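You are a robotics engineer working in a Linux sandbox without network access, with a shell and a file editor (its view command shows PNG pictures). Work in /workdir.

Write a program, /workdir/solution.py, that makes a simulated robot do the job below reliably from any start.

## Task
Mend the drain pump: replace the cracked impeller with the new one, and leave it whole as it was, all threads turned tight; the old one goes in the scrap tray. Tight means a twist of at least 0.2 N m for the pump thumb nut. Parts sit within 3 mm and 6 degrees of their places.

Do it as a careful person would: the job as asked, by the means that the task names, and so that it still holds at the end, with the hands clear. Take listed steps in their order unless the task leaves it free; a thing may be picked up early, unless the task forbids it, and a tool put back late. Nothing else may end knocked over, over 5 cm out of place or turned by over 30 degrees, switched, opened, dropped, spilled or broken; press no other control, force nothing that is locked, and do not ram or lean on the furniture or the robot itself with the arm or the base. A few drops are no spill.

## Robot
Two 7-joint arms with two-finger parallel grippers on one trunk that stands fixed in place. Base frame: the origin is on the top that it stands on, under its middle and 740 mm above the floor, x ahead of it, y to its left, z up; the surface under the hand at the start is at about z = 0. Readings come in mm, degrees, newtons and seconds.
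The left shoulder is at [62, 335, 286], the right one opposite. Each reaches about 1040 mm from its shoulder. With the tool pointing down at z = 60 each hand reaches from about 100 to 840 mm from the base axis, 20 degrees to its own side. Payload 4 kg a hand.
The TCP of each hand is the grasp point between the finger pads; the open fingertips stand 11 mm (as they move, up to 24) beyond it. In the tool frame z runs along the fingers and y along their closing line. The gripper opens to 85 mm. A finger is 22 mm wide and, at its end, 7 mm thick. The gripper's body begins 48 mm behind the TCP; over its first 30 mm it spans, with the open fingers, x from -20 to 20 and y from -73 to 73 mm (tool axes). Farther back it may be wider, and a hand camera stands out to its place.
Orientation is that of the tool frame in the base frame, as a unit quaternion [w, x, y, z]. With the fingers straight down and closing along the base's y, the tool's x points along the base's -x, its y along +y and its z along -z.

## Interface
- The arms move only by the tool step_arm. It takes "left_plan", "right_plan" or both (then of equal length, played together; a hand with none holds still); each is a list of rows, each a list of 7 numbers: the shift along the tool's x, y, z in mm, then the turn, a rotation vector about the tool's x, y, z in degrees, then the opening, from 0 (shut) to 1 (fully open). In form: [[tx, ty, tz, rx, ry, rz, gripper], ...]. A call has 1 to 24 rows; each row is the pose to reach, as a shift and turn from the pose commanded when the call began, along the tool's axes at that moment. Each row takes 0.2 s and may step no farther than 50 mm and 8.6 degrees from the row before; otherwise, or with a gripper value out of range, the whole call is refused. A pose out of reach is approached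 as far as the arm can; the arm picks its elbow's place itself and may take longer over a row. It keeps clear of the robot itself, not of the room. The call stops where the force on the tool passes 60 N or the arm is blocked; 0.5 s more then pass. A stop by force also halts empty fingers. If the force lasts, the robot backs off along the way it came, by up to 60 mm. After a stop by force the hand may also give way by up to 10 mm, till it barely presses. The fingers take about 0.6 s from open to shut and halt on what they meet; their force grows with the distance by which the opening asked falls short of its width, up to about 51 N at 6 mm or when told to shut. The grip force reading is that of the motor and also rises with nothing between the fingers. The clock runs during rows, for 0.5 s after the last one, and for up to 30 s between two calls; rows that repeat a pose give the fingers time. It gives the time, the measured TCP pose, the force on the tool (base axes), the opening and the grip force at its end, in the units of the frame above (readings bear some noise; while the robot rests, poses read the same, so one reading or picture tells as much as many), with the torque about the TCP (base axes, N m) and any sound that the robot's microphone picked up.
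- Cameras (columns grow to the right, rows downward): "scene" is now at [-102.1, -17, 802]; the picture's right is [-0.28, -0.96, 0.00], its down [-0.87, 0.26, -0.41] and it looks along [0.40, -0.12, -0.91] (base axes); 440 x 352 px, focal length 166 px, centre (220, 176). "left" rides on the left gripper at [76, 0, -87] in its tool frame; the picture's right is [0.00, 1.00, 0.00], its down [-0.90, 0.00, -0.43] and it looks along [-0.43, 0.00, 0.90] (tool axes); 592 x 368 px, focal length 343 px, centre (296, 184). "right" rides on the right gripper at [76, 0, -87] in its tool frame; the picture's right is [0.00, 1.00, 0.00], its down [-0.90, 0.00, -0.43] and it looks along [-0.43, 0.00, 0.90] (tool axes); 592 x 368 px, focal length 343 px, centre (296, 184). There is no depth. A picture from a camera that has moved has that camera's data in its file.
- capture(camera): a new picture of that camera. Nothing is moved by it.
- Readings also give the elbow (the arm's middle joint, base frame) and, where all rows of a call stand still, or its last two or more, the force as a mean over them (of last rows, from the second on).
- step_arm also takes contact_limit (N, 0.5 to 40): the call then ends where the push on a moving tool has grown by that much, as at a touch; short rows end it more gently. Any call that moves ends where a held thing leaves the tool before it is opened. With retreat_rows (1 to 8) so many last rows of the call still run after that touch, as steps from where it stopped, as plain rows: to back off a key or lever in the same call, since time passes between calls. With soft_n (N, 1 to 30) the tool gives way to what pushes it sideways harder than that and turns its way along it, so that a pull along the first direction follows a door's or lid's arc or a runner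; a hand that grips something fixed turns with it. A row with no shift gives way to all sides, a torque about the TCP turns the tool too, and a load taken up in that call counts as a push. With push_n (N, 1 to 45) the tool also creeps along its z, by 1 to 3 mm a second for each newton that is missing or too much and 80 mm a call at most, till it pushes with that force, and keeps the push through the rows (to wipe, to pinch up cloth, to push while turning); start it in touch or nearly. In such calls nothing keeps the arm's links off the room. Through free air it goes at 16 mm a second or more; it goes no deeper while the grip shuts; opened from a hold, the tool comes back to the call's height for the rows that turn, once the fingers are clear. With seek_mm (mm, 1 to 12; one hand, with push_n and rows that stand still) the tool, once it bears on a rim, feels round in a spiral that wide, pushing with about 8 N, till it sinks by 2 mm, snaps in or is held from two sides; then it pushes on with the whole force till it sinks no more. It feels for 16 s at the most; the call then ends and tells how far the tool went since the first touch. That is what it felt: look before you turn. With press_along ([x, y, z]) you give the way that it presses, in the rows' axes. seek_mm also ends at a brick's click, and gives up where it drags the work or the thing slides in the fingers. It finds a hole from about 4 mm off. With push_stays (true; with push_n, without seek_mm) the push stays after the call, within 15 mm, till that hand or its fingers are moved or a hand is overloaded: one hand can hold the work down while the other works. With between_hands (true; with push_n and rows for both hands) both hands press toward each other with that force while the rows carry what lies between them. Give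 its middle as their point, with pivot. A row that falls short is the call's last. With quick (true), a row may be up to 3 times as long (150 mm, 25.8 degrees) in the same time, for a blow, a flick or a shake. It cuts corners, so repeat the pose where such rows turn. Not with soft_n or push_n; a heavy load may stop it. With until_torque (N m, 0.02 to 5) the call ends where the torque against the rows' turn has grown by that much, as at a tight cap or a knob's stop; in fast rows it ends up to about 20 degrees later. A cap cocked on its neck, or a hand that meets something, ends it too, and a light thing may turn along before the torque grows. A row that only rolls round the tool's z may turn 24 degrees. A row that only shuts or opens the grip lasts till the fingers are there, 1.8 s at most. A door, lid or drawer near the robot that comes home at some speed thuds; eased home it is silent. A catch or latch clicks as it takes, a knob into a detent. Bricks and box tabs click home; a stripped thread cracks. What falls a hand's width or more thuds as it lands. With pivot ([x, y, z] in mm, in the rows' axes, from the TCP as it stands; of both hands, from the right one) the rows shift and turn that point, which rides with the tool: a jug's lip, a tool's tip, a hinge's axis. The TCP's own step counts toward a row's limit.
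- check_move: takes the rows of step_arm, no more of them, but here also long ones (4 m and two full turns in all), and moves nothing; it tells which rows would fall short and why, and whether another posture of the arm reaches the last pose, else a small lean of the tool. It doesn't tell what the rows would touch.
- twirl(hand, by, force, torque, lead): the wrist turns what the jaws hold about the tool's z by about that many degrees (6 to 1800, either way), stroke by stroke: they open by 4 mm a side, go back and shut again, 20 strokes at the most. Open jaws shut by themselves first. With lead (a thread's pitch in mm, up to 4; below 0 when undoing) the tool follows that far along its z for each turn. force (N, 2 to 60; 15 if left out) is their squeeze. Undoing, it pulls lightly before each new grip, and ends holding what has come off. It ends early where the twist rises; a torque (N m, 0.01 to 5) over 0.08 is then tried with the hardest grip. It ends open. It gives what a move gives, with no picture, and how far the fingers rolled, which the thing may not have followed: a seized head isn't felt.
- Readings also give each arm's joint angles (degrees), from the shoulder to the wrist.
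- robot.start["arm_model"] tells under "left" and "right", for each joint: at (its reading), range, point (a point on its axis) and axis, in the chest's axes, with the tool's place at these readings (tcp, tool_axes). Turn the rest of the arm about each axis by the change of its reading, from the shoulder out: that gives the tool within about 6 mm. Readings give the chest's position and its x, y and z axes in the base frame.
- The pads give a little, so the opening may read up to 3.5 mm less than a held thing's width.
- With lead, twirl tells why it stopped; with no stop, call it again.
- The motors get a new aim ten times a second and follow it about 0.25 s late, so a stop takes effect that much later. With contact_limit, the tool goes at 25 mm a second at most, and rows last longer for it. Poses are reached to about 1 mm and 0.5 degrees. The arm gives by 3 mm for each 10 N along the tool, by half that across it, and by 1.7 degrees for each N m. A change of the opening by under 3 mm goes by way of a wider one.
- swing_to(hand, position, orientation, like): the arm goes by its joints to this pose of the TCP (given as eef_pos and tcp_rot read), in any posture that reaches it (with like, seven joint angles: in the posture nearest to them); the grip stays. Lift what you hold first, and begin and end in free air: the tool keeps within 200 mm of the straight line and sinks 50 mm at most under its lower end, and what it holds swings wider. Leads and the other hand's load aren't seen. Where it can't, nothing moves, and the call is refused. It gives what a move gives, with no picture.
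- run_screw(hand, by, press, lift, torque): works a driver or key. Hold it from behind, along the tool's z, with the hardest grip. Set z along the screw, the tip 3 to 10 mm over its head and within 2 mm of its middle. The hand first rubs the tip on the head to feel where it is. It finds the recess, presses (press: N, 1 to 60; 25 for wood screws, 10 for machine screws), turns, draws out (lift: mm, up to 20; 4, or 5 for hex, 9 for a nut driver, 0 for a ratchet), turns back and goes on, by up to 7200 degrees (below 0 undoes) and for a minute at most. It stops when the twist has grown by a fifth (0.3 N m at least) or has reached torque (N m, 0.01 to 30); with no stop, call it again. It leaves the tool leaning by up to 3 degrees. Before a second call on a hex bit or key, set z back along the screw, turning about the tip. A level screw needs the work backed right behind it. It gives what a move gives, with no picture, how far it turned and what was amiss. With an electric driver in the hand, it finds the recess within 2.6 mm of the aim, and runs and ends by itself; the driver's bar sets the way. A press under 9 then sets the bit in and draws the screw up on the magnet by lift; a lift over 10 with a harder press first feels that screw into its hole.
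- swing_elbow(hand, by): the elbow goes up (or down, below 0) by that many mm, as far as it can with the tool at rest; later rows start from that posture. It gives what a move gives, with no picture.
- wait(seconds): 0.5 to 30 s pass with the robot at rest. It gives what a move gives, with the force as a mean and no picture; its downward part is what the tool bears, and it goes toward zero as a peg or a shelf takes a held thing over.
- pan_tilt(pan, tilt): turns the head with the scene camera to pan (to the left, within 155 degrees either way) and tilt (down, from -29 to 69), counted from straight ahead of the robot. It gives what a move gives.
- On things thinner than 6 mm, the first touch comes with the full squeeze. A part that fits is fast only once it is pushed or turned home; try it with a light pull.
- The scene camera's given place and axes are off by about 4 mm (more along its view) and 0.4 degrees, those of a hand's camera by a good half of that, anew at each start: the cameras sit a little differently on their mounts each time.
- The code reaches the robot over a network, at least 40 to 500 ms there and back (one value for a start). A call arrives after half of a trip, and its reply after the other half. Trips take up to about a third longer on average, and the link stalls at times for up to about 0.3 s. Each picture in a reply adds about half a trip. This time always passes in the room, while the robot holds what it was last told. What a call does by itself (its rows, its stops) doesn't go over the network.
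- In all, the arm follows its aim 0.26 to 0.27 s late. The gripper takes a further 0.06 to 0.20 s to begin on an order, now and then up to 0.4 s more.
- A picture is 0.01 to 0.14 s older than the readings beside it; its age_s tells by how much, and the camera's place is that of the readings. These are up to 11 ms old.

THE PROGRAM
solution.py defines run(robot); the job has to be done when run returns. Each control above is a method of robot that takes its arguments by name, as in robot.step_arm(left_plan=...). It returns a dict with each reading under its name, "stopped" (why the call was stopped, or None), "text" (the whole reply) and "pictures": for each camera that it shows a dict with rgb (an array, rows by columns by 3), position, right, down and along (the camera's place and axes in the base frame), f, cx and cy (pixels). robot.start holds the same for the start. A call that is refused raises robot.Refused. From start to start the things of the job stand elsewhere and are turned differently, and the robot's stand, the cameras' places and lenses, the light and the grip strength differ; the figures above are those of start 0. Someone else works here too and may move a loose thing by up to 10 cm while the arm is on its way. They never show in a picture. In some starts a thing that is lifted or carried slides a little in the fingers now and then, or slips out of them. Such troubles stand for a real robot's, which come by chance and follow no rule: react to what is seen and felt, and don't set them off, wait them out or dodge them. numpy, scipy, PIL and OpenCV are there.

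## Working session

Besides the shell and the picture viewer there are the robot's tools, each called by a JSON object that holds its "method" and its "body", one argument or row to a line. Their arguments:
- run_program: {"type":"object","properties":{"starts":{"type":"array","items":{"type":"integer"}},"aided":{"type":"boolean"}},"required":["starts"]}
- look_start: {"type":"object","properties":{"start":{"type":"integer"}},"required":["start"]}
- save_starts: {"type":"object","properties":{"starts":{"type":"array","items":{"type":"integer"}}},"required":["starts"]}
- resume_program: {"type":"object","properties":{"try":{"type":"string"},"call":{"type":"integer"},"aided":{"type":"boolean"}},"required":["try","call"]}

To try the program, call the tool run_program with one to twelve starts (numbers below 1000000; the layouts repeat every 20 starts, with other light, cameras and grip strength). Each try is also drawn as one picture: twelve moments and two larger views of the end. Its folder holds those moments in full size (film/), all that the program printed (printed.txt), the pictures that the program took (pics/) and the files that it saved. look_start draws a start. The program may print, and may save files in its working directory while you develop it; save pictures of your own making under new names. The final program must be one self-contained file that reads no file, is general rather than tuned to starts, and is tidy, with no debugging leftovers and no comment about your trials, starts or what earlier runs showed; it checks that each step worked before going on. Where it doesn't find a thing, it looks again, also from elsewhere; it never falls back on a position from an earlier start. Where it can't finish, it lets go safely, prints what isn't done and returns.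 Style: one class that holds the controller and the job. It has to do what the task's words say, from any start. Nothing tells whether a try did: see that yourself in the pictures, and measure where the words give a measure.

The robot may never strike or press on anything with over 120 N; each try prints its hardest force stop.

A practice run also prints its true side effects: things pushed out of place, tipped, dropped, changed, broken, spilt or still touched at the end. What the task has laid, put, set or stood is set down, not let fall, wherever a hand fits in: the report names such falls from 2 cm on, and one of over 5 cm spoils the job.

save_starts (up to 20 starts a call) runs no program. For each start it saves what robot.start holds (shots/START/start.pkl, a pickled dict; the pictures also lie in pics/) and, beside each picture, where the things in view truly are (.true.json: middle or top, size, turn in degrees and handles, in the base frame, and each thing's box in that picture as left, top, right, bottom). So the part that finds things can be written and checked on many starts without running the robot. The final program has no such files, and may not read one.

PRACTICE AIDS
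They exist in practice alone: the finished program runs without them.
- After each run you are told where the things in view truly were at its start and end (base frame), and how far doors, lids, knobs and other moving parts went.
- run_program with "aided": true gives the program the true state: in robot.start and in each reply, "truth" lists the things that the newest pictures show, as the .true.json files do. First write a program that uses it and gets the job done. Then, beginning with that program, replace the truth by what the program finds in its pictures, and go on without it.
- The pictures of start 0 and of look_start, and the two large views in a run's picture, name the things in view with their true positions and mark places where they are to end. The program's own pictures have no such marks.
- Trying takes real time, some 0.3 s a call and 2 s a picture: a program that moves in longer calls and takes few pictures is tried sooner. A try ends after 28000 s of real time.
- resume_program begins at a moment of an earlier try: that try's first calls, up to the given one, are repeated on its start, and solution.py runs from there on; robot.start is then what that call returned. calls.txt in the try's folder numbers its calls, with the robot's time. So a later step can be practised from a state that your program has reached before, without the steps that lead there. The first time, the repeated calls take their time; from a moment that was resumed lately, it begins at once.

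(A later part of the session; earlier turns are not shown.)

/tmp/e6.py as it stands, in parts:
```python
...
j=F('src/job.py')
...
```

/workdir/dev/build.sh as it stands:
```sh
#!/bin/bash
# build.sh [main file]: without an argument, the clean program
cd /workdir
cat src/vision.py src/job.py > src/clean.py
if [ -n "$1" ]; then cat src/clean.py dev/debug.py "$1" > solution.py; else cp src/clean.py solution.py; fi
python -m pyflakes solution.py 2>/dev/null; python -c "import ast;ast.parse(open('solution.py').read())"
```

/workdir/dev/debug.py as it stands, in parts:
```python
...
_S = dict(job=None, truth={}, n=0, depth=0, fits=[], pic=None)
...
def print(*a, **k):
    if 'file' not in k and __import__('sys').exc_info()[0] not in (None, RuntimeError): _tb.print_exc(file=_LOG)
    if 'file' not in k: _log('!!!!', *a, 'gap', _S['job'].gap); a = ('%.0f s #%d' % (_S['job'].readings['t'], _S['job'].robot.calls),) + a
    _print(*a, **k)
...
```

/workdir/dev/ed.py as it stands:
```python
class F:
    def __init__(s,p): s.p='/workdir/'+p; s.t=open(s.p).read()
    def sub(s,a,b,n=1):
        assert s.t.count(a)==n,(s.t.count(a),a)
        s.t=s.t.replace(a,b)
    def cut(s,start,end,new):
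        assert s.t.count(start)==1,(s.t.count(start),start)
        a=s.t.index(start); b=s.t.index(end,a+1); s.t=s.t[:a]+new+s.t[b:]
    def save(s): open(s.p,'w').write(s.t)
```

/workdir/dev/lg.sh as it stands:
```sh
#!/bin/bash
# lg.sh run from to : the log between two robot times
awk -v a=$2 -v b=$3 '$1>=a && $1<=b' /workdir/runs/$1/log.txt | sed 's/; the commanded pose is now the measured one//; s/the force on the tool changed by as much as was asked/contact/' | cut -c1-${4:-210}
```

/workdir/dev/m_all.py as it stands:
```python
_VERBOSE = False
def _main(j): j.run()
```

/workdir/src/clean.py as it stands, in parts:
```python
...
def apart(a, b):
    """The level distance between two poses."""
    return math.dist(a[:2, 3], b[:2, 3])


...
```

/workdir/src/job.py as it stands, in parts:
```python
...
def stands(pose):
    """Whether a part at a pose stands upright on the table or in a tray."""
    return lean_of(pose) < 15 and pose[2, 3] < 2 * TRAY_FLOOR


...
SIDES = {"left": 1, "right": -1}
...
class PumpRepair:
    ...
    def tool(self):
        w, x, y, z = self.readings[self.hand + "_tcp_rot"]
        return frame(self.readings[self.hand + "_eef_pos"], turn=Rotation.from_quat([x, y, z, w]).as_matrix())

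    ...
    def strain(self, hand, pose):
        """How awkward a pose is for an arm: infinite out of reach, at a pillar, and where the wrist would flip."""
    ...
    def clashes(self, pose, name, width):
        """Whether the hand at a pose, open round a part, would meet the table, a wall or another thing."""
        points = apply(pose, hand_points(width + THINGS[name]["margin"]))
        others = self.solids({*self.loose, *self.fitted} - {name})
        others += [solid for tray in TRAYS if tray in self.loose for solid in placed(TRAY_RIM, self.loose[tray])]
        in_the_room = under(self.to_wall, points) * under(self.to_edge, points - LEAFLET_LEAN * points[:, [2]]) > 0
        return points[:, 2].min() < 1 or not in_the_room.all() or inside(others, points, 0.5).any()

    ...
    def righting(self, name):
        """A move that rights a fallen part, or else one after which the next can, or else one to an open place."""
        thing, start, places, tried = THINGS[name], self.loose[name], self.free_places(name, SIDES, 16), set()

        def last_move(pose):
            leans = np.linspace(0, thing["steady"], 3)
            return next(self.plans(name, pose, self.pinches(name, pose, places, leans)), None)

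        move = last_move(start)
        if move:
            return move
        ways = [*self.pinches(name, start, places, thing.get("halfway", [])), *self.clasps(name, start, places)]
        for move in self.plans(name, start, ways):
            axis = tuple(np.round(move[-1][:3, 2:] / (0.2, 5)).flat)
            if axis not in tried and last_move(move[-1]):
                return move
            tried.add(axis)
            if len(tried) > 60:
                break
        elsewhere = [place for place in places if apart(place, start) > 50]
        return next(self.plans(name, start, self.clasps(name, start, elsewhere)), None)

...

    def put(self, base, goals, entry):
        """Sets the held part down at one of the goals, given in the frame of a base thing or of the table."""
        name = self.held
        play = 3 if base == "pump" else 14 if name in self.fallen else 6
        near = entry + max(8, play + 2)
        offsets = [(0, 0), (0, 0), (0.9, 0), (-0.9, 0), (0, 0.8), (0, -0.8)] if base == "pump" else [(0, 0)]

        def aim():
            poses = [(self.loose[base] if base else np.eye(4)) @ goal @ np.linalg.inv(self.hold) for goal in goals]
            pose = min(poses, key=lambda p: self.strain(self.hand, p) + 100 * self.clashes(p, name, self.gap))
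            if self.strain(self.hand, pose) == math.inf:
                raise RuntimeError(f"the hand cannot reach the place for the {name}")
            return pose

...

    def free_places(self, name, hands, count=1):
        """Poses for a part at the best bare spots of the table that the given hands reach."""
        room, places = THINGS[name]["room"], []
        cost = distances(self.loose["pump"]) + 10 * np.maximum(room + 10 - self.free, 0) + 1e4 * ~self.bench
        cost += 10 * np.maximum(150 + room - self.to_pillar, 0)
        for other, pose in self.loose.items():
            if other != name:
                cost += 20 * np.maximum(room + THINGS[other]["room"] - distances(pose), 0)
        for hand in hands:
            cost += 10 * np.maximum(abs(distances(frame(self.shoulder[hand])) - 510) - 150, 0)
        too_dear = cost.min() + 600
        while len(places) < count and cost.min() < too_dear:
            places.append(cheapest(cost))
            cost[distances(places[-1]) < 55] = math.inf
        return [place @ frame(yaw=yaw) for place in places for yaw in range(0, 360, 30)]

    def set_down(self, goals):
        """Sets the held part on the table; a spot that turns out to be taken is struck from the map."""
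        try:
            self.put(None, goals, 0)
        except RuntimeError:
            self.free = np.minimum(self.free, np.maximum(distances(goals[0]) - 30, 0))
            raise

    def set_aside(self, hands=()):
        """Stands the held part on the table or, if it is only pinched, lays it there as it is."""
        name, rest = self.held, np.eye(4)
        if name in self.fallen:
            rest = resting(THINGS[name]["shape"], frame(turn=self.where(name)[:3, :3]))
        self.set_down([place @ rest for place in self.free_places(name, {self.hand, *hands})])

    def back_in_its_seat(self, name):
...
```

{"method": "resume_program", "body": {
  "try": "035_start133",
  "call": 268,
  "aided": true
}}

```text
start 133: the program ran to its end; ended at 648 s after 142 calls; force stops 0; side effects: none; picture: runs/037_start133/film.png
truly, at the start (base frame, mm): drain pump motor middle [351.0, -24.0, 42.0], turned -81.0 degrees; new impeller middle [310.0, 215.0, 13.0], turned 16.0 degrees; pump cover middle [336.0, -27.0, 82.0], turned -81.0 degrees; pump thumb nut middle [344.0, 23.0, 84.0], turned -81.0 degrees; pump thumb nut middle [359.0, -72.0, 84.0], turned -81.0 degrees; cracked impeller middle [351.0, -24.0, 69.0], turned -81.0 degrees; pmp scrap top [315.0, -242.0, 4.0], turned -111.0 degrees; drain pump leaflet middle [621.0, -21.0, 133.0], turned -90.0 degrees; spares tray middle [344.0, 250.0, 7.0], turned -102.0 degrees; scrap tray middle [315.0, -242.0, 7.0], turned -111.0 degrees; green glass cloth middle [339.0, 470.0, 22.0], its own corners [[393.0, 522.0, 7.0], [354.0, 424.0, 1.0], [402.0, 441.0, 32.0], [273.0, 596.0, 1.0]], 25% lying open
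truly, at the end (base frame, mm): drain pump motor middle [346.0, -21.0, 42.0], turned -70.0 degrees; new impeller middle [346.0, -21.0, 69.0], turned 21.0 degrees; pump cover middle [332.0, -26.0, 82.0], turned -70.0 degrees; pump thumb nut middle [406.0, 121.0, 12.0], turned 70.0 degrees; pump thumb nut middle [226.0, -109.0, 12.0], turned 32.0 degrees; cracked impeller middle [316.0, -240.0, 13.0], turned -111.0 degrees; pmp scrap top [315.0, -242.0, 4.0], turned -111.0 degrees
478 s #297 ('cover',) True
514 s #322 ('cracked impeller',) True
597 s #377 ('new impeller',) True
641 s #407 ('cover',) True
648 s #410 END real 183 s, cpu 16 s, pics 33 calls 410
```

{"method": "resume_program", "body": {
  "try": "035_start129",
  "call": 310,
  "aided": true
}}

```text
start 129: the program ran to its end; ended at 737 s after 106 calls; force stops 0; side effects: none; picture: runs/038_start129/film.png
truly, at the start (base frame, mm): drain pump motor middle [281.0, -24.0, 42.0], turned -105.0 degrees; new impeller middle [249.0, 276.0, 9.0], turned -14.0 degrees; pump cover middle [266.0, -20.0, 82.0], turned -105.0 degrees; pump thumb nut middle [269.0, -70.0, 84.0], turned -105.0 degrees; pmp scrap top [237.0, -288.0, 4.0], turned -93.0 degrees; drain pump leaflet middle [515.0, -57.0, 133.0], turned -90.0 degrees; spares tray middle [220.0, 190.0, 7.0], turned -95.0 degrees; scrap tray middle [237.0, -288.0, 7.0], turned -93.0 degrees
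truly, at the end (base frame, mm): drain pump motor middle [277.0, -23.0, 42.0], turned -96.0 degrees; pump cover middle [262.0, -22.0, 82.0], turned -96.0 degrees; pump thumb nut middle [316.0, -167.0, 12.0], turned 4.0 degrees; pump thumb nut middle [171.0, -131.0, 12.0], turned -11.0 degrees; cracked impeller middle [237.0, -285.0, 13.0], turned -122.0 degrees; pmp scrap top [237.0, -288.0, 4.0], turned -93.0 degrees
601 s #335 Trouble: no hand can take the new impeller where it is
686 s #388 ('new impeller',) True
729 s #413 ('cover',) True
737 s #416 END real 127 s, cpu 12 s, pics 25 calls 416
```

```bash
cd /workdir && dev/lg.sh 036_start133 551 715 215 | grep -v "open (\|free place\|> free_the\|> find\|spot pump\|spares"; grep -A12 -m1 Traceback runs/036_start133/log.txt | tail -5
```

```text
 551.2  STEP () #268
 551.2  > stand_up cover left #268
 562.8      pic 3 examine cover True no fit (455.3 38.8 44.2 y2.6 l43.6) lean 136 TRUE [471.0, 32.0] z-46.0 yaw 166.0 tilt 136 17.4s
 562.8    righting cover ('left', '(497.6 31.5 82.9 y-0.0 l0.0)', 'camz -0.00', np.float64(21.6), '(453.0 -165.0 44.2 y152.6 l43.6)', 'lean 136') 1.1s
 593.7    pic 4 hold 0 cover  no fit [41.77  6.39 39.19] (455.3 38.8 44.2 y2.6 l43.6) TRUE [464.0, 23.0] z-28.0 yaw 171.0 tilt 148 0.0s
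 595.6    > put 0 left #284
 597.6      #286 step_arm {} [420.2, -139.1, 169.8] F [-0.5, 0.3, 0.2] T -0.01 gap 17.3 q [55, 44, 6, 65, -4, 70, -19] elb [233, 92, 587] ['heard: thud']
 602.3      pic 5 hold 2 cover  no fit [41.77  6.39 39.19] (453.2 -165.7 130.7 y152.8 l43.4) TRUE [439.0, -113.0] z-37.0 yaw -75.0 tilt 142 0.0s
 602.3      #288 step_arm {'contact_limit': 8} [420.2, -139.0, 170.2] F [0.4, -0.1, -0.2] T -0.03 gap 0.0 q [55, 44, 6, 66, -4, 70, -19] elb [233, 92, 587] ['stopped in row 2 (left hand): the held thing left the too
 603.5  !!!! Trouble: the cover slipped out of the fingers gap 0.0
 605.6  > stand_up cover left #290
 617.1      pic 8 examine cover True met 0.60 of 48 [0.6  0.57 0.48 0.47] (445.5 -66.2 42.1 y96.2 l48.7) lean 131 TRUE [450.0, -81.0] z-51.0 yaw -61.0 tilt 131 18.3s
 617.1    righting cover ('left', '(426.5 -104.4 28.5 y63.5 l35.0)', 'camz -0.57', 26.5, '(462.0 -186.0 30.7 y145.6 l45.0)', 'lean 45') 0.1s
 643.5    lower short -1.3 (408.2 -141.0 84.5 y63.4 l34.9)
 652.7    pic 9 hold 0 cover  no fit [-42.01   0.06  13.85] (445.5 -66.2 42.1 y96.2 l48.7) TRUE [450.0, -81.0] z-51.0 yaw -61.0 tilt 132 0.0s
 654.6    > put 0 left #309
 664.0      #314 swing_elbow {'hand': 'left', 'by': 150} [477.8, -185.9, 153.8] F [0.3, 0.0, -0.3] T 0.03 gap 25.6 q [84, 50, 22, 85, 51, 41, -110] elb [101, 6, 554] ['left hand out of reach, approached as far as th
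 666.2      pic 10 hold 2 cover  no fit [-42.01   0.06  13.85] (462.2 -186.1 112.4 y145.7 l45.1) TRUE [488.0, -175.0] z57.0 yaw 127.0 tilt 41 0.0s
 670.0      pic 11 hold 2 cover  no fit [-42.01   0.06  13.85] (461.2 -185.7 46.6 y145.3 l45.1) TRUE [488.0, -175.0] z-8.0 yaw 127.0 tilt 41 0.0s
 672.8      #321 step_arm {'contact_limit': 5.0} [478.7, -186.4, 70.8] F [-0.3, -0.7, 0.9] T 0.02 gap 25.6 q [86, 59, 26, 86, 53, 34, -119] elb [94, -32, 494] ["stopped in row 13 (left hand): contact; the commanded 
 676.0      lower short 26.7 (478.7 -186.4 70.8 y-179.8 l51.2)
 696.4      pic 14 examine cover True met 0.68 of 24 [0.63 0.49 0.44 0.43] (476.4 -185.3 0.0 y126.6 l0.0) lean 0 TRUE [488.0, -177.0] z0.0 yaw 127.0 tilt 0 4.8s
 696.4  > stand_up cover left #333
 712.6      pic 17 examine cover True met 0.71 of 24 [0.66 0.46 0.43 0.42] (476.5 -185.3 0.0 y126.6 l0.0) lean 0 TRUE [488.0, -177.0] z0.0 yaw 127.0 tilt 0 4.9s
 712.6  !!!! Trouble: 'cover' gap 85.1
    try: r = f(self, *a, **k)
             ~^^^^^^^^^^^^^^^
  File "solution.py", line 1213, in stand_up
    return self.fallen.remove(name)
           ~~~~~~~~~~~~~~~~~~^^^^^^
```

```bash
cd /workdir && dev/lg.sh 037_start133 440 480 200 | grep -v "open (\|spot pump"; dev/lg.sh 037_start133 514 600 200 | grep -v "open (\|spot pump\|step_arm\|swing_to"; echo; dev/lg.sh 038_start129 590 690 200 | grep -v "open (\|spot pump\|step_arm\|swing_to"
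```

```text
 442.9      pic 3 hold 0 cover  met 0.68 of 1 [] [-0.22  0.16 54.1 ] (346.2 -21.1 58.0 y-70.3 l0.0) TRUE [332.0, -26.0] z58.0 yaw -70.0 tilt 0 0.1s
 444.8    free place cover [507. 276.]
 444.8    > put 0 left #280
 448.4      pic 4 hold 2 cover SWUNG met 0.34 of 4 [0.34 0.28 0.19] [ 9.79 -0.35 63.08] (516.9 277.0 120.6 y-89.6 l15.0) TRUE [495.0, 276.0] z109.0 yaw -86.0 tilt 12 0.4s
 459.8      pic 5 hold 2 cover SWUNG met 0.63 of 4 [0.42 0.39 0.3 ] [ 7.24 -0.08 62.35] (507.3 277.8 9.8 y-177.2 l3.7) TRUE [506.0, 291.0] z8.0 yaw -177.0 tilt 3 0.4s
 471.7      pic 6 hold 2 cover  met 0.64 of 4 [0.63 0.62 0.39] [ 7.24 -0.27 62.85] (506.6 276.0 7.4 y-89.7 l0.1) TRUE [492.0, 276.0] z8.0 yaw -89.0 tilt 0 0.4s
 473.2      #295 step_arm {'contact_limit': 5.0} [512.9, 276.1, 62.6] F [0.3, -0.7, -0.3] T -0.02 gap 26.5 q [19, 46, 22, 91, -19, 59, 13] elb [347, 238, 580] ["stopped in row 7 (left hand): contact; 
 475.1      lower short 11.6 (512.9 276.1 62.6 y176.4 l11.5)
 477.9  !!!! ('cover',) True gap 44.1
 477.9  STEP ('cracked impeller',) #297
 477.9  > scrap cracked impeller left #297
 477.9    > pick cracked impeller left #297
 514.1    pic 12 spot scrap tray True met 0.71 of 3 [0.31 0.28] (315.3 -240.9 0.0 y68.4 l0.0) TRUE [315.0, -242.0] z0.0 yaw -111.0 tilt 0 0.3s
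 514.1    pic 12 spot spares tray False no fit None TRUE [344.0, 250.0] z0.0 yaw -102.0 tilt 0 0.0s
 514.1    pic 12 spot cracked impeller True met 0.61 of 3 [0.59 0.53] (315.7 -240.1 4.0 y-110.8 l0.0) TRUE [316.0, -240.0] z4.0 yaw -111.0 tilt 0 0.2s
 514.1  !!!! ('cracked impeller',) True gap 35.5
 514.1  STEP ('new impeller',) #322
 514.1  > fit new impeller left #322
 514.1    > pick new impeller left #322
 521.2      > calibrate right #325
 521.2        > find pump right #325
 539.4      mount [-1.78  1.23  0.94 -0.19  0.25 -0.1 ] bias [-1.16 -0.39  0.  ] met 0.65 (346.1 -20.4 0.0 y-69.9 l0.0) TRUE [346.0, -21.0] z0.0 yaw -70.0 tilt 0
 547.5      pic 19 spot spares tray True met 0.85 of 3 [0.48 0.36] (343.3 249.3 0.0 y77.8 l0.0) TRUE [344.0, 250.0] z0.0 yaw -102.0 tilt 0 1.0s
 547.5      pic 19 spot new impeller True met 0.74 of 3 [0.72 0.57] (310.4 214.6 4.0 y16.2 l0.0) TRUE [310.0, 215.0] z4.0 yaw 16.0 tilt 0 0.3s
 556.1      pic 20 spot spares tray True met 0.92 of 3 [0.38 0.38] (343.4 249.4 0.0 y77.8 l0.0) TRUE [344.0, 250.0] z0.0 yaw -102.0 tilt 0 0.3s
 556.1      pic 20 spot new impeller True met 0.68 of 3 [0.54 0.53] (310.5 214.8 4.0 y15.9 l0.0) TRUE [310.0, 215.0] z4.0 yaw 16.0 tilt 0 0.3s
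 563.1      pic 21 hold 2 new impeller  met 0.48 of 4 [0.48 0.48 0.45] [ 0.   -0.03 27.99] (310.4 214.8 4.5 y16.1 l0.5) TRUE [310.0, 215.0] z4.0 yaw 16.0 tilt 0 0.2s
 565.2    > put pump 15.4 right #352
 568.7      pic 22 hold 2 new impeller  met 0.71 of 4 [0.71 0.69 0.59] [ 0.    0.06 28.04] (345.8 -21.5 129.2 y19.6 l0.5) TRUE [346.0, -22.0] z128.0 yaw 20.0 tilt 1 0.2s
 572.0      pic 23 hold 2 new impeller  met 0.65 of 4 [0.64 0.63 0.59] [-0.   -0.04 27.9 ] (345.8 -19.4 84.1 y19.8 l0.2) TRUE [346.0, -19.0] z83.0 yaw 20.0 tilt 1 0.2s
 576.9      lower short 22.6 (347.2 -21.0 104.5 y-114.1 l0.5)
 578.0      pic 24 hold 2 new impeller  met 0.66 of 4 [0.66 0.63 0.61] [-0.    0.33 28.38] (346.9 -21.9 82.8 y20.5 l0.5) TRUE [347.0, -22.0] z82.0 yaw 21.0 tilt 1 0.2s
 581.4      lower short 20.7 (345.7 -20.2 103.1 y-114.6 l0.1)
 582.7      pic 25 hold 2 new impeller  met 0.63 of 4 [0.61 0.59 0.56] [-0.   -0.08 28.32] (346.2 -20.2 83.8 y19.7 l0.1) TRUE [346.0, -20.0] z83.0 yaw 20.0 tilt 1 0.2s
 586.4      lower short 21.1 (346.0 -20.0 103.4 y-114.1 l0.1)
 587.6      pic 26 hold 2 new impeller  met 0.67 of 4 [0.64 0.63 0.62] [-0.    0.01 28.74] (346.0 -19.0 83.6 y20.6 l0.1) TRUE [346.0, -19.0] z83.0 yaw 21.0 tilt 1 0.2s
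 593.9      lower short 5.8 (346.0 -20.9 88.5 y-114.7 l0.3)
 596.8    pic 27 fitted new impeller met 0.61 of 3 [0.59 0.46] (-0.1 -0.1 60.5 y90.8 l0.0) TRUE [346.0, -21.0] z60.0 yaw 21.0 tilt 0
 596.8  !!!! ('new impeller',) True gap 35.6
 596.8  STEP ('cover',) #377
 596.8  > fit cover right #377
 596.8    > pick cover right #377

 593.8      pic 7 spot spares tray True met 0.95 of 3 [0.94 0.33] (219.7 189.1 0.0 y84.9 l0.0) TRUE [220.0, 190.0] z0.0 yaw -95.0 tilt 0 0.5s
 593.8      pic 7 spot new impeller True met 0.75 of 3 [0.74 0.62] (249.3 275.8 0.0 y75.8 l0.0) TRUE [249.0, 276.0] z0.0 yaw -14.0 tilt 0 0.2s
 593.8      NO PLAN new impeller
 600.9      pic 8 spot spares tray True met 0.70 of 3 [0.59 0.57] (219.9 190.3 0.0 y85.1 l0.0) TRUE [220.0, 190.0] z0.0 yaw -95.0 tilt 0 0.2s
 600.9      pic 8 spot new impeller True met 0.77 of 3 [0.77 0.65] (249.1 276.0 0.0 y165.1 l0.0) TRUE [249.0, 276.0] z0.0 yaw -14.0 tilt 0 0.2s
 600.9  !!!! Trouble: no hand can take the new impeller where it is gap 84.9
 600.9  > free_the_hand right #335
 603.9  > fit new impeller right #337
 603.9    NO PLAN new impeller
 603.9    > pick new impeller right #337
 608.7      lower short 3.6 (246.8 276.3 103.6 y-105.0 l0.3)
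 610.1      pic 9 spot spares tray True met 0.89 of 3 [0.82 0.58] (219.5 189.1 0.0 y84.9 l0.0) TRUE [220.0, 190.0] z0.0 yaw -95.0 tilt 0 0.2s
 610.1      pic 9 spot new impeller True met 0.78 of 3 [0.77 0.59] (249.1 276.0 0.0 y165.6 l0.0) TRUE [249.0, 276.0] z0.0 yaw -14.0 tilt 0 0.2s
 614.4      pic 10 spot spares tray False met 0.21 of 6 [0.21 0.2  0.19 0.1 ] (219.5 189.1 0.0 y84.9 l0.0) TRUE [220.0, 190.0] z0.0 yaw -95.0 tilt 0 0.7s
 614.4      pic 10 spot new impeller True met 0.72 of 3 [0.51 0.47] (249.1 275.8 0.0 y165.7 l0.0) TRUE [249.0, 276.0] z0.0 yaw -14.0 tilt 0 0.3s
 622.3      pic 11 hold 0 new impeller  met 0.65 of 1 [] [ 1.57  0.1  30.2 ] (249.2 275.9 -0.0 y165.6 l0.0) TRUE [249.0, 276.0] z0.0 yaw -14.0 tilt 0 0.1s
 624.9    free place new impeller [351. 114.]
 624.9    > put 0 right #349
 629.4      pic 12 hold 2 new impeller  met 0.72 of 4 [0.72 0.7  0.64] [ 1.57  0.28 29.75] (353.1 113.8 128.4 y150.3 l0.4) TRUE [353.0, 114.0] z128.0 yaw -29.0 tilt 0 0.2s
 636.7      pic 13 hold 2 new impeller  met 0.63 of 4 [0.63 0.62 0.6 ] [ 1.57  0.13 29.82] (351.0 114.1 8.8 y150.4 l0.3) TRUE [351.0, 114.0] z8.0 yaw -29.0 tilt 0 0.2s
 642.5      lower short 12.6 (350.3 113.0 30.4 y-120.4 l0.7)
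 645.5    > pick new impeller right #362
 653.9      pic 14 spot new impeller True met 0.73 of 3 [0.7  0.69] (351.0 113.5 0.0 y150.1 l0.0) TRUE [351.0, 113.0] z0.0 yaw -30.0 tilt 0 0.2s
 657.5      lower short -1.3 (351.7 113.8 52.7 y-74.9 l0.2)
 657.5      pic 15 spot new impeller True met 0.65 of 3 [0.62 0.46] (350.6 113.5 0.0 y150.1 l0.0) TRUE [351.0, 113.0] z0.0 yaw -30.0 tilt 0 0.3s
 664.8      pic 16 hold 2 new impeller  met 0.59 of 4 [0.57 0.49 0.48] [ 0.    0.1  29.61] (351.2 112.5 0.2 y150.1 l0.4) TRUE [351.0, 112.0] z0.0 yaw -30.0 tilt 1 0.2s
 667.3    > put pump 15.4 right #376
 671.6      pic 17 hold 2 new impeller  met 0.71 of 4 [0.71 0.6  0.54] [ 0.    0.15 29.97] (279.0 -23.9 130.9 y84.3 l0.3) TRUE [279.0, -24.0] z131.0 yaw -96.0 tilt 1 0.2s
 675.4      lower short -2.7 (276.3 -21.5 110.7 y-140.5 l0.2)
 675.4      pic 18 hold 2 new impeller  met 0.68 of 4 [0.67 0.58 0.5 ] [ 0.    0.55 29.51] (276.8 -21.9 81.2 y84.7 l0.2) TRUE [277.0, -22.0] z81.0 yaw -96.0 tilt 1 0.2s
 683.5      lower short 6.0 (277.5 -23.1 89.5 y-140.8 l0.0)
 686.5    pic 19 fitted new impeller met 0.69 of 3 [0.69 0.51] (-0.0 -0.0 59.6 y179.5 l0.0) TRUE [278.0, -23.0] z60.0 yaw -96.0 tilt 0
 686.5  !!!! ('new impeller',) True gap 35.7
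 686.5  STEP ('cover',) #388
 686.5  > fit cover right #388
 686.5    > pick cover right #388
```

```bash
cd /workdir && cat > dev/m_leaf.py <<'EOF'
_VERBOSE = False
_FROM = ('035_start133', 268)
def _main(j):
    j.robot.capture(camera='scene'); print(_S['truth'].get('drain pump leaflet'))
EOF
dev/build.sh dev/m_leaf.py; grep "free place\|#[0-9]* step_arm" runs/035_start133/log.txt | awk '$1>490 && $1<550' | cut -c1-130; grep -l leaflet runs/036_start133/pics/*.json | head -3
```

```text
 490.6    free place cover [600. 276.]
 503.0      #299 step_arm {'contact_limit': 8} [600.6, 275.7, 68.4] F [0.1, 0.7, -0.3] T -0.03 gap 26.0 q [13, 46, 13, 84, -12, 51
 504.6    free place cover [474. 207.]
 513.8      #303 step_arm {'contact_limit': 8} [475.4, 206.0, 68.2] F [-1.3, 0.2, 0.1] T -0.02 gap 26.0 q [16, 36, -1, 107, 0, 37,
 515.4    free place cover [552. 345.]
 520.3      #306 step_arm {'contact_limit': 8} [550.9, 337.9, 182.4] F [0.6, 0.8, -1.4] T 0.01 gap 26.0 q [10, 30, 15, 90, -6, 59,
 521.1    free place cover [168. -15.]
 529.8      #309 step_arm {'contact_limit': 8} [169.1, -15.6, 68.0] F [0.3, 0.5, 0.6] T 0.01 gap 26.0 q [64, 30, -11, 121, 10, 30,
 531.3    free place cover [ 486. -135.]
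 542.1      #313 step_arm {'contact_limit': 8} [487.6, -134.8, 68.1] F [0.5, 0.5, -0.3] T 0.0 gap 26.0 q [36, 60, -28, 59, 27, 67,
 543.7    free place cover [459. 318.]
 545.4      #315 step_arm {} [470.8, 163.9, 184.8] F [-0.4, 1.4, 0.4] T -0.01 gap 0.0 q [15, 26, -10, 98, 4, 57, 26] elb [236, 284
```

{"method": "resume_program", "body": {
  "try": "035_start133",
  "call": 317,
  "aided": true
}}

```text
start 133: the program ran to its end; ended at 551 s after 1 calls; force stops 0; side effects: none; picture: runs/039_start133/film.png
truly, at the start (base frame, mm): drain pump motor middle [351.0, -24.0, 42.0], turned -81.0 degrees; new impeller middle [310.0, 215.0, 13.0], turned 16.0 degrees; pump cover middle [336.0, -27.0, 82.0], turned -81.0 degrees; pump thumb nut middle [344.0, 23.0, 84.0], turned -81.0 degrees; pump thumb nut middle [359.0, -72.0, 84.0], turned -81.0 degrees; cracked impeller middle [351.0, -24.0, 69.0], turned -81.0 degrees; pmp scrap top [315.0, -242.0, 4.0], turned -111.0 degrees; drain pump leaflet middle [621.0, -21.0, 133.0], turned -90.0 degrees; spares tray middle [344.0, 250.0, 7.0], turned -102.0 degrees; scrap tray middle [315.0, -242.0, 7.0], turned -111.0 degrees; green glass cloth middle [339.0, 470.0, 22.0], its own corners [[393.0, 522.0, 7.0], [354.0, 424.0, 1.0], [402.0, 441.0, 32.0], [273.0, 596.0, 1.0]], 25% lying open
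truly, at the end (base frame, mm): drain pump motor middle [346.0, -21.0, 42.0], turned -70.0 degrees; new impeller middle [310.0, 215.0, 13.0], turned 16.0 degrees; pump cover middle [471.0, 32.0, 21.0], turned 166.0 degrees; pump thumb nut middle [406.0, 121.0, 12.0], turned 70.0 degrees; pump thumb nut middle [226.0, -109.0, 12.0], turned 32.0 degrees; cracked impeller middle [346.0, -21.0, 69.0], turned -70.0 degrees; pmp scrap top [315.0, -242.0, 4.0], turned -111.0 degrees; spares tray middle [344.0, 250.0, 7.0], turned -102.0 degrees; drain pump leaflet middle [628.0, -20.0, 133.0], turned -89.0 degrees; green glass cloth middle [339.0, 470.0, 22.0], its own corners [[393.0, 522.0, 7.0], [354.0, 424.0, 1.0], [402.0, 441.0, 32.0], [273.0, 596.0, 1.0]], 25% lying open
551 s #269 [{'name': 'drain pump leaflet', 'centre': [628.0, -20.0, 133.0], 'size': [420.0, 193.0, 265.0], 'yaw': -89.0, 'tilt': 0, 'foot_top_z': [0.0, 265.0]}]
551 s #269 END real 1 s, cpu 0 s, pics 1 calls 269
```

```bash
cd /workdir/dev && cat > e23.py <<'EOF'
from ed import F
j=F('src/job.py')
j.sub('''        self.set_down([place @ rest for place in self.free_places(name, {self.hand, *hands})])
''','''        goals = [place @ rest for place in self.free_places(name, {self.hand, *hands}, 12)]
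        first = min(goals, key=lambda goal: self.hardship(goal @ np.linalg.inv(self.hold)) > 50)
        self.set_down([goal for goal in goals if apart(goal, first) < 1])
''')
j.sub('''            pose = min(poses, key=lambda p: self.strain(self.hand, p) + 100 * self.clashes(p, name, self.gap))
''','''            pose = min(poses, key=self.hardship)
''')
j.sub('''    def put(self, base''','''    def hardship(self, pose):
        """How awkward it is for the working hand to set down what it holds at a pose of the tool."""
        return self.strain(self.hand, pose) + 100 * self.clashes(pose, self.held, self.gap)

    def put(self, base''')
j.sub('''    def free_places(self, name, hands, count=1):
        """Poses for a part at the best bare spots of the table that the given hands reach."""''','''    def free_places(self, name, hands):
        """Poses for a part at the bare spots of the table that the given hands reach, best first."""''')
j.sub('''len(places) < count and''','''len(places) < 16 and''')
j.sub('''{self.hand, *hands}, 12)''','''{self.hand, *hands})''')
j.sub('''self.free_places(name, SIDES, 16)''','''self.free_places(name, SIDES)''')
j.sub('''                return self.fallen.remove(name)
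            if stands(self.loose[name]) and apart(self.loose[name], self.loose["scrap tray"]) > 90:
                return self.fallen.remove(name)
''','''                return self.fallen.discard(name)
            if stands(self.loose[name]) and apart(self.loose[name], self.loose["scrap tray"]) > 90:
                return self.fallen.discard(name)
''')
j.save()
EOF
PYTHONPATH=. python e23.py; cd ..; dev/build.sh dev/m_all.py; awk 'length>120{print FILENAME": "FNR": "length}' src/job.py
```

```text
(no output)
```

{"method": "run_program", "body": {
  "starts": [135,136,138,139,141,146,153,149],
  "aided": true
}}

```text
start 135: the program ran to its end; ended at 1153 s after 650 calls; force stops 0; side effects: none; picture: runs/040_start135/film.png
truly, at the start (base frame, mm): drain pump motor middle [315.0, -57.0, 42.0], turned -90.0 degrees; new impeller middle [314.0, 283.0, 9.0], turned 169.0 degrees; pump cover middle [300.0, -57.0, 82.0], turned -90.0 degrees; pump thumb nut middle [315.0, -9.0, 84.0], turned -90.0 degrees; pump thumb nut middle [315.0, -105.0, 84.0], turned -90.0 degrees; cracked impeller middle [315.0, -57.0, 69.0], turned -90.0 degrees; pmp scrap top [304.0, -282.0, 4.0], turned -128.0 degrees; drain pump leaflet middle [586.0, -57.0, 133.0], turned -90.0 degrees; spares tray middle [332.0, 183.0, 7.0], turned -99.0 degrees; scrap tray middle [304.0, -282.0, 7.0], turned -128.0 degrees; red tea towel middle [350.0, -535.0, 21.0], its own corners [[225.0, -539.0, 1.0], [316.0, -585.0, 1.0], [490.0, -485.0, 1.0], [380.0, -582.0, 23.0]], 19% lying open; green glass cloth middle [303.0, 435.0, 22.0], its own corners [[358.0, 486.0, 7.0], [318.0, 388.0, 1.0], [367.0, 405.0, 32.0], [238.0, 560.0, 1.0]], 25% lying open
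truly, at the end (base frame, mm): drain pump motor middle [310.0, -54.0, 42.0], turned -81.0 degrees; pump cover middle [294.0, -56.0, 82.0], turned -81.0 degrees; pump thumb nut middle [302.0, -6.0, 84.0], turned 0.0 degrees; pump thumb nut middle [317.0, -101.0, 84.0], turned 22.0 degrees; cracked impeller middle [305.0, -282.0, 13.0], turned -126.0 degrees; pmp scrap top [304.0, -282.0, 4.0], turned -128.0 degrees
1153 s #650 The pump is mended.
1153 s #650 END real 958 s, cpu 44 s, pics 84 calls 650

start 136: the program ran to its end; ended at 1124 s after 648 calls; force stops 0; side effects: none; picture: runs/040_start136/film.png
truly, at the start (base frame, mm): drain pump motor middle [308.0, -69.0, 42.0], turned -59.0 degrees; new impeller middle [256.0, 213.0, 13.0], turned -4.0 degrees; pump cover middle [295.0, -77.0, 82.0], turned -59.0 degrees; pump thumb nut middle [283.0, -28.0, 84.0], turned -59.0 degrees; pmp scrap top [256.0, -276.0, 4.0], turned -69.0 degrees; drain pump leaflet middle [550.0, -21.0, 133.0], turned -90.0 degrees; spares tray middle [268.0, 242.0, 7.0], turned -78.0 degrees; red tea towel middle [315.0, -500.0, 21.0], its own corners [[189.0, -504.0, 1.0], [281.0, -550.0, 1.0], [454.0, -449.0, 1.0], [345.0, -546.0, 23.0]], 19% lying open; scrap tray middle [256.0, -276.0, 7.0], turned -69.0 degrees
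truly, at the end (base frame, mm): drain pump motor middle [309.0, -66.0, 42.0], turned -57.0 degrees; pump cover middle [295.0, -74.0, 82.0], turned -57.0 degrees; pump thumb nut middle [335.0, -106.0, 84.0], turned 52.0 degrees; cracked impeller middle [256.0, -275.0, 13.0], turned -39.0 degrees; pmp scrap top [256.0, -276.0, 4.0], turned -69.0 degrees
553 s #311 Trouble: it found no way there; nothing moved
1124 s #647 The pump is mended.
1124 s #647 END real 940 s, cpu 43 s, pics 84 calls 647

start 138: the program ran to its end; ended at 635 s after 408 calls; force stops 0; side effects: none; picture: runs/040_start138/film.png
truly, at the start (base frame, mm): drain pump motor middle [289.0, -26.0, 42.0], turned -83.0 degrees; new impeller middle [335.0, 195.0, 13.0], turned 141.0 degrees; pump cover middle [274.0, -28.0, 82.0], turned -83.0 degrees; pmp scrap top [262.0, -268.0, 4.0], turned -109.0 degrees; drain pump leaflet middle [550.0, -21.0, 133.0], turned -90.0 degrees; spares tray middle [303.0, 215.0, 7.0], turned -85.0 degrees; scrap tray middle [262.0, -268.0, 7.0], turned -109.0 degrees; red tea towel middle [315.0, -500.0, 21.0], its own corners [[189.0, -504.0, 1.0], [281.0, -550.0, 1.0], [454.0, -449.0, 1.0], [345.0, -546.0, 23.0]], 19% lying open
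truly, at the end (base frame, mm): drain pump motor middle [285.0, -25.0, 42.0], turned -72.0 degrees; new impeller middle [285.0, -25.0, 69.0], turned 108.0 degrees; pump cover middle [443.0, 361.0, 24.0], turned -99.0 degrees; pump thumb nut middle [189.0, -132.0, 12.0], turned -86.0 degrees; pump thumb nut middle [394.0, 81.0, 12.0], turned -3.0 degrees; cracked impeller middle [262.0, -266.0, 13.0], turned -108.0 degrees; pmp scrap top [262.0, -268.0, 4.0], turned -109.0 degrees
612 s #383 Trouble: no hand can take the cover where it is
614 s #386 Trouble: no hand can take the cover where it is
617 s #389 Trouble: no hand can take the cover where it is
619 s #392 Trouble: no hand can take the cover where it is
621 s #395 Trouble: no hand can take the cover where it is
624 s #398 Trouble: no hand can take the cover where it is
626 s #401 Trouble: no hand can take the cover where it is
628 s #404 Trouble: no hand can take the cover where it is
635 s #408 Not done: fit the cover; screw the first nut on tight; screw the second nut on tight
635 s #408 END real 561 s, cpu 34 s, pics 58 calls 408

start 139: the program ran to its end; ended at 1145 s after 682 calls; force stops 0; side effects: none; picture: runs/040_start139/film.png
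truly, at the start (base frame, mm): drain pump motor middle [247.0, 81.0, 42.0], turned -86.0 degrees; new impeller middle [268.0, 299.0, 13.0], turned 153.0 degrees; pump cover middle [232.0, 80.0, 82.0], turned -86.0 degrees; pump thumb nut middle [244.0, 129.0, 84.0], turned -86.0 degrees; pump thumb nut middle [251.0, 33.0, 84.0], turned -86.0 degrees; pmp scrap top [218.0, -180.0, 4.0], turned -87.0 degrees; drain pump leaflet middle [516.0, 83.0, 133.0], turned -89.0 degrees; scrap tray middle [218.0, -180.0, 7.0], turned -87.0 degrees; spares tray middle [274.0, 320.0, 7.0], turned -107.0 degrees; green glass cloth middle [232.0, 576.0, 22.0], its own corners [[287.0, 628.0, 7.0], [248.0, 530.0, 1.0], [296.0, 547.0, 32.0], [167.0, 702.0, 1.0]], 25% lying open
truly, at the end (base frame, mm): drain pump motor middle [246.0, 87.0, 42.0], turned -90.0 degrees; pump cover middle [231.0, 88.0, 82.0], turned -90.0 degrees; pump thumb nut middle [246.0, 135.0, 84.0], turned -14.0 degrees; pump thumb nut middle [246.0, 39.0, 84.0], turned 3.0 degrees; cracked impeller middle [217.0, -182.0, 13.0], turned -116.0 degrees; pmp scrap top [218.0, -180.0, 4.0], turned -87.0 degrees
1145 s #682 The pump is mended.
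1145 s #682 END real 932 s, cpu 45 s, pics 86 calls 682

start 141: the program ran to its end; ended at 1206 s after 655 calls; force stops 0; side effects: none; picture: runs/040_start141/film.png
truly, at the start (base frame, mm): drain pump motor middle [371.0, 71.0, 42.0], turned -96.0 degrees; new impeller middle [344.0, 254.0, 13.0], turned 89.0 degrees; pump cover middle [355.0, 73.0, 82.0], turned -96.0 degrees; pump thumb nut middle [376.0, 119.0, 84.0], turned -96.0 degrees; pmp scrap top [361.0, -220.0, 4.0], turned -91.0 degrees; drain pump leaflet middle [621.0, 49.0, 133.0], turned -90.0 degrees; spares tray middle [316.0, 296.0, 7.0], turned -98.0 degrees; scrap tray middle [361.0, -220.0, 7.0], turned -91.0 degrees; green glass cloth middle [339.0, 541.0, 22.0], its own corners [[393.0, 593.0, 7.0], [354.0, 494.0, 1.0], [402.0, 511.0, 32.0], [273.0, 667.0, 1.0]], 25% lying open
truly, at the end (base frame, mm): drain pump motor middle [364.0, 77.0, 42.0], turned -101.0 degrees; pump cover middle [350.0, 80.0, 82.0], turned -101.0 degrees; pump thumb nut middle [373.0, 124.0, 84.0], turned 10.0 degrees; pump thumb nut middle [355.0, 30.0, 84.0], turned 9.0 degrees; cracked impeller middle [362.0, -220.0, 13.0], turned -121.0 degrees; pmp scrap top [361.0, -220.0, 4.0], turned -91.0 degrees
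589 s #314 Trouble: no hand can take the new impeller where it is
1206 s #655 The pump is mended.
1206 s #655 END real 975 s, cpu 45 s, pics 87 calls 655

start 146: the program ran to its end; ended at 1217 s after 682 calls; force stops 0; side effects: none; picture: runs/040_start146/film.png
truly, at the start (base frame, mm): drain pump motor middle [344.0, -18.0, 42.0], turned -74.0 degrees; new impeller middle [321.0, 255.0, 13.0], turned 80.0 degrees; pump cover middle [329.0, -22.0, 82.0], turned -74.0 degrees; pump thumb nut middle [331.0, 28.0, 84.0], turned -74.0 degrees; pump thumb nut middle [357.0, -65.0, 84.0], turned -74.0 degrees; cracked impeller middle [344.0, -18.0, 69.0], turned -74.0 degrees; pmp scrap top [286.0, -238.0, 4.0], turned -90.0 degrees; drain pump leaflet middle [586.0, 14.0, 133.0], turned -90.0 degrees; scrap tray middle [286.0, -238.0, 7.0], turned -90.0 degrees; spares tray middle [282.0, 222.0, 7.0], turned -86.0 degrees; red tea towel middle [350.0, -465.0, 21.0], its own corners [[225.0, -469.0, 1.0], [316.0, -515.0, 1.0], [490.0, -414.0, 1.0], [380.0, -511.0, 23.0]], 19% lying open; green glass cloth middle [303.0, 505.0, 22.0], its own corners [[358.0, 557.0, 7.0], [318.0, 459.0, 1.0], [367.0, 476.0, 32.0], [238.0, 631.0, 1.0]], 25% lying open
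truly, at the end (base frame, mm): drain pump motor middle [330.0, -17.0, 42.0], turned -65.0 degrees; pump cover middle [316.0, -24.0, 82.0], turned -65.0 degrees; pump thumb nut middle [309.0, 26.0, 84.0], turned 13.0 degrees; pump thumb nut middle [351.0, -60.0, 84.0], turned -94.0 degrees; cracked impeller middle [287.0, -239.0, 13.0], turned -121.0 degrees; pmp scrap top [286.0, -238.0, 4.0], turned -90.0 degrees
1216 s #682 The pump is mended.
1216 s #682 END real 977 s, cpu 46 s, pics 90 calls 682

start 153: the program ran to its end; ended at 1313 s after 722 calls; force stops 0; side effects: none; picture: runs/040_start153/film.png
truly, at the start (base frame, mm): drain pump motor middle [351.0, -24.0, 42.0], turned -81.0 degrees; new impeller middle [310.0, 215.0, 13.0], turned 16.0 degrees; pump cover middle [336.0, -27.0, 82.0], turned -81.0 degrees; pump thumb nut middle [344.0, 23.0, 84.0], turned -81.0 degrees; pump thumb nut middle [359.0, -72.0, 84.0], turned -81.0 degrees; cracked impeller middle [351.0, -24.0, 69.0], turned -81.0 degrees; pmp scrap top [315.0, -242.0, 4.0], turned -111.0 degrees; spares tray middle [344.0, 250.0, 7.0], turned -102.0 degrees; drain pump leaflet middle [621.0, -21.0, 133.0], turned -90.0 degrees; scrap tray middle [315.0, -242.0, 7.0], turned -111.0 degrees; green glass cloth middle [339.0, 470.0, 22.0], its own corners [[393.0, 522.0, 7.0], [354.0, 424.0, 1.0], [402.0, 441.0, 32.0], [273.0, 596.0, 1.0]], 25% lying open
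truly, at the end (base frame, mm): drain pump motor middle [353.0, -23.0, 42.0], turned -81.0 degrees; pump cover middle [338.0, -25.0, 82.0], turned -81.0 degrees; pump thumb nut middle [346.0, 25.0, 84.0], turned 1.0 degrees; pump thumb nut middle [361.0, -70.0, 84.0], turned 27.0 degrees; cracked impeller middle [315.0, -241.0, 13.0], turned -111.0 degrees; pmp scrap top [315.0, -242.0, 4.0], turned -111.0 degrees
754 s #409 Trouble: the cover does not go down into its place
1313 s #722 The pump is mended.
1313 s #722 END real 1049 s, cpu 52 s, pics 98 calls 722

start 149: the program ran to its end; ended at 1037 s after 698 calls; force stops 0; side effects: none; picture: runs/040_start149/film.png
truly, at the start (base frame, mm): drain pump motor middle [281.0, -24.0, 42.0], turned -105.0 degrees; new impeller middle [249.0, 276.0, 9.0], turned -14.0 degrees; pump cover middle [266.0, -20.0, 82.0], turned -105.0 degrees; pump thumb nut middle [293.0, 23.0, 84.0], turned -105.0 degrees; pump thumb nut middle [269.0, -70.0, 84.0], turned -105.0 degrees; cracked impeller middle [281.0, -24.0, 69.0], turned -105.0 degrees; pmp scrap top [237.0, -288.0, 4.0], turned -93.0 degrees; drain pump leaflet middle [515.0, -57.0, 133.0], turned -90.0 degrees; spares tray middle [220.0, 190.0, 7.0], turned -95.0 degrees; scrap tray middle [237.0, -288.0, 7.0], turned -93.0 degrees; green glass cloth middle [232.0, 435.0, 22.0], its own corners [[287.0, 486.0, 7.0], [248.0, 388.0, 1.0], [296.0, 405.0, 32.0], [167.0, 560.0, 1.0]], 25% lying open
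truly, at the end (base frame, mm): drain pump motor middle [278.0, -16.0, 42.0], turned -98.0 degrees; pump cover middle [262.0, -14.0, 82.0], turned -98.0 degrees; pump thumb nut middle [284.0, 32.0, 84.0], turned -26.0 degrees; pump thumb nut middle [271.0, -64.0, 84.0], turned -13.0 degrees; cracked impeller middle [238.0, -288.0, 13.0], turned -122.0 degrees; pmp scrap top [237.0, -288.0, 4.0], turned -93.0 degrees
515 s #338 Trouble: no hand can take the new impeller where it is
1037 s #698 The pump is mended.
1037 s #698 END real 898 s, cpu 47 s, pics 93 calls 698
```

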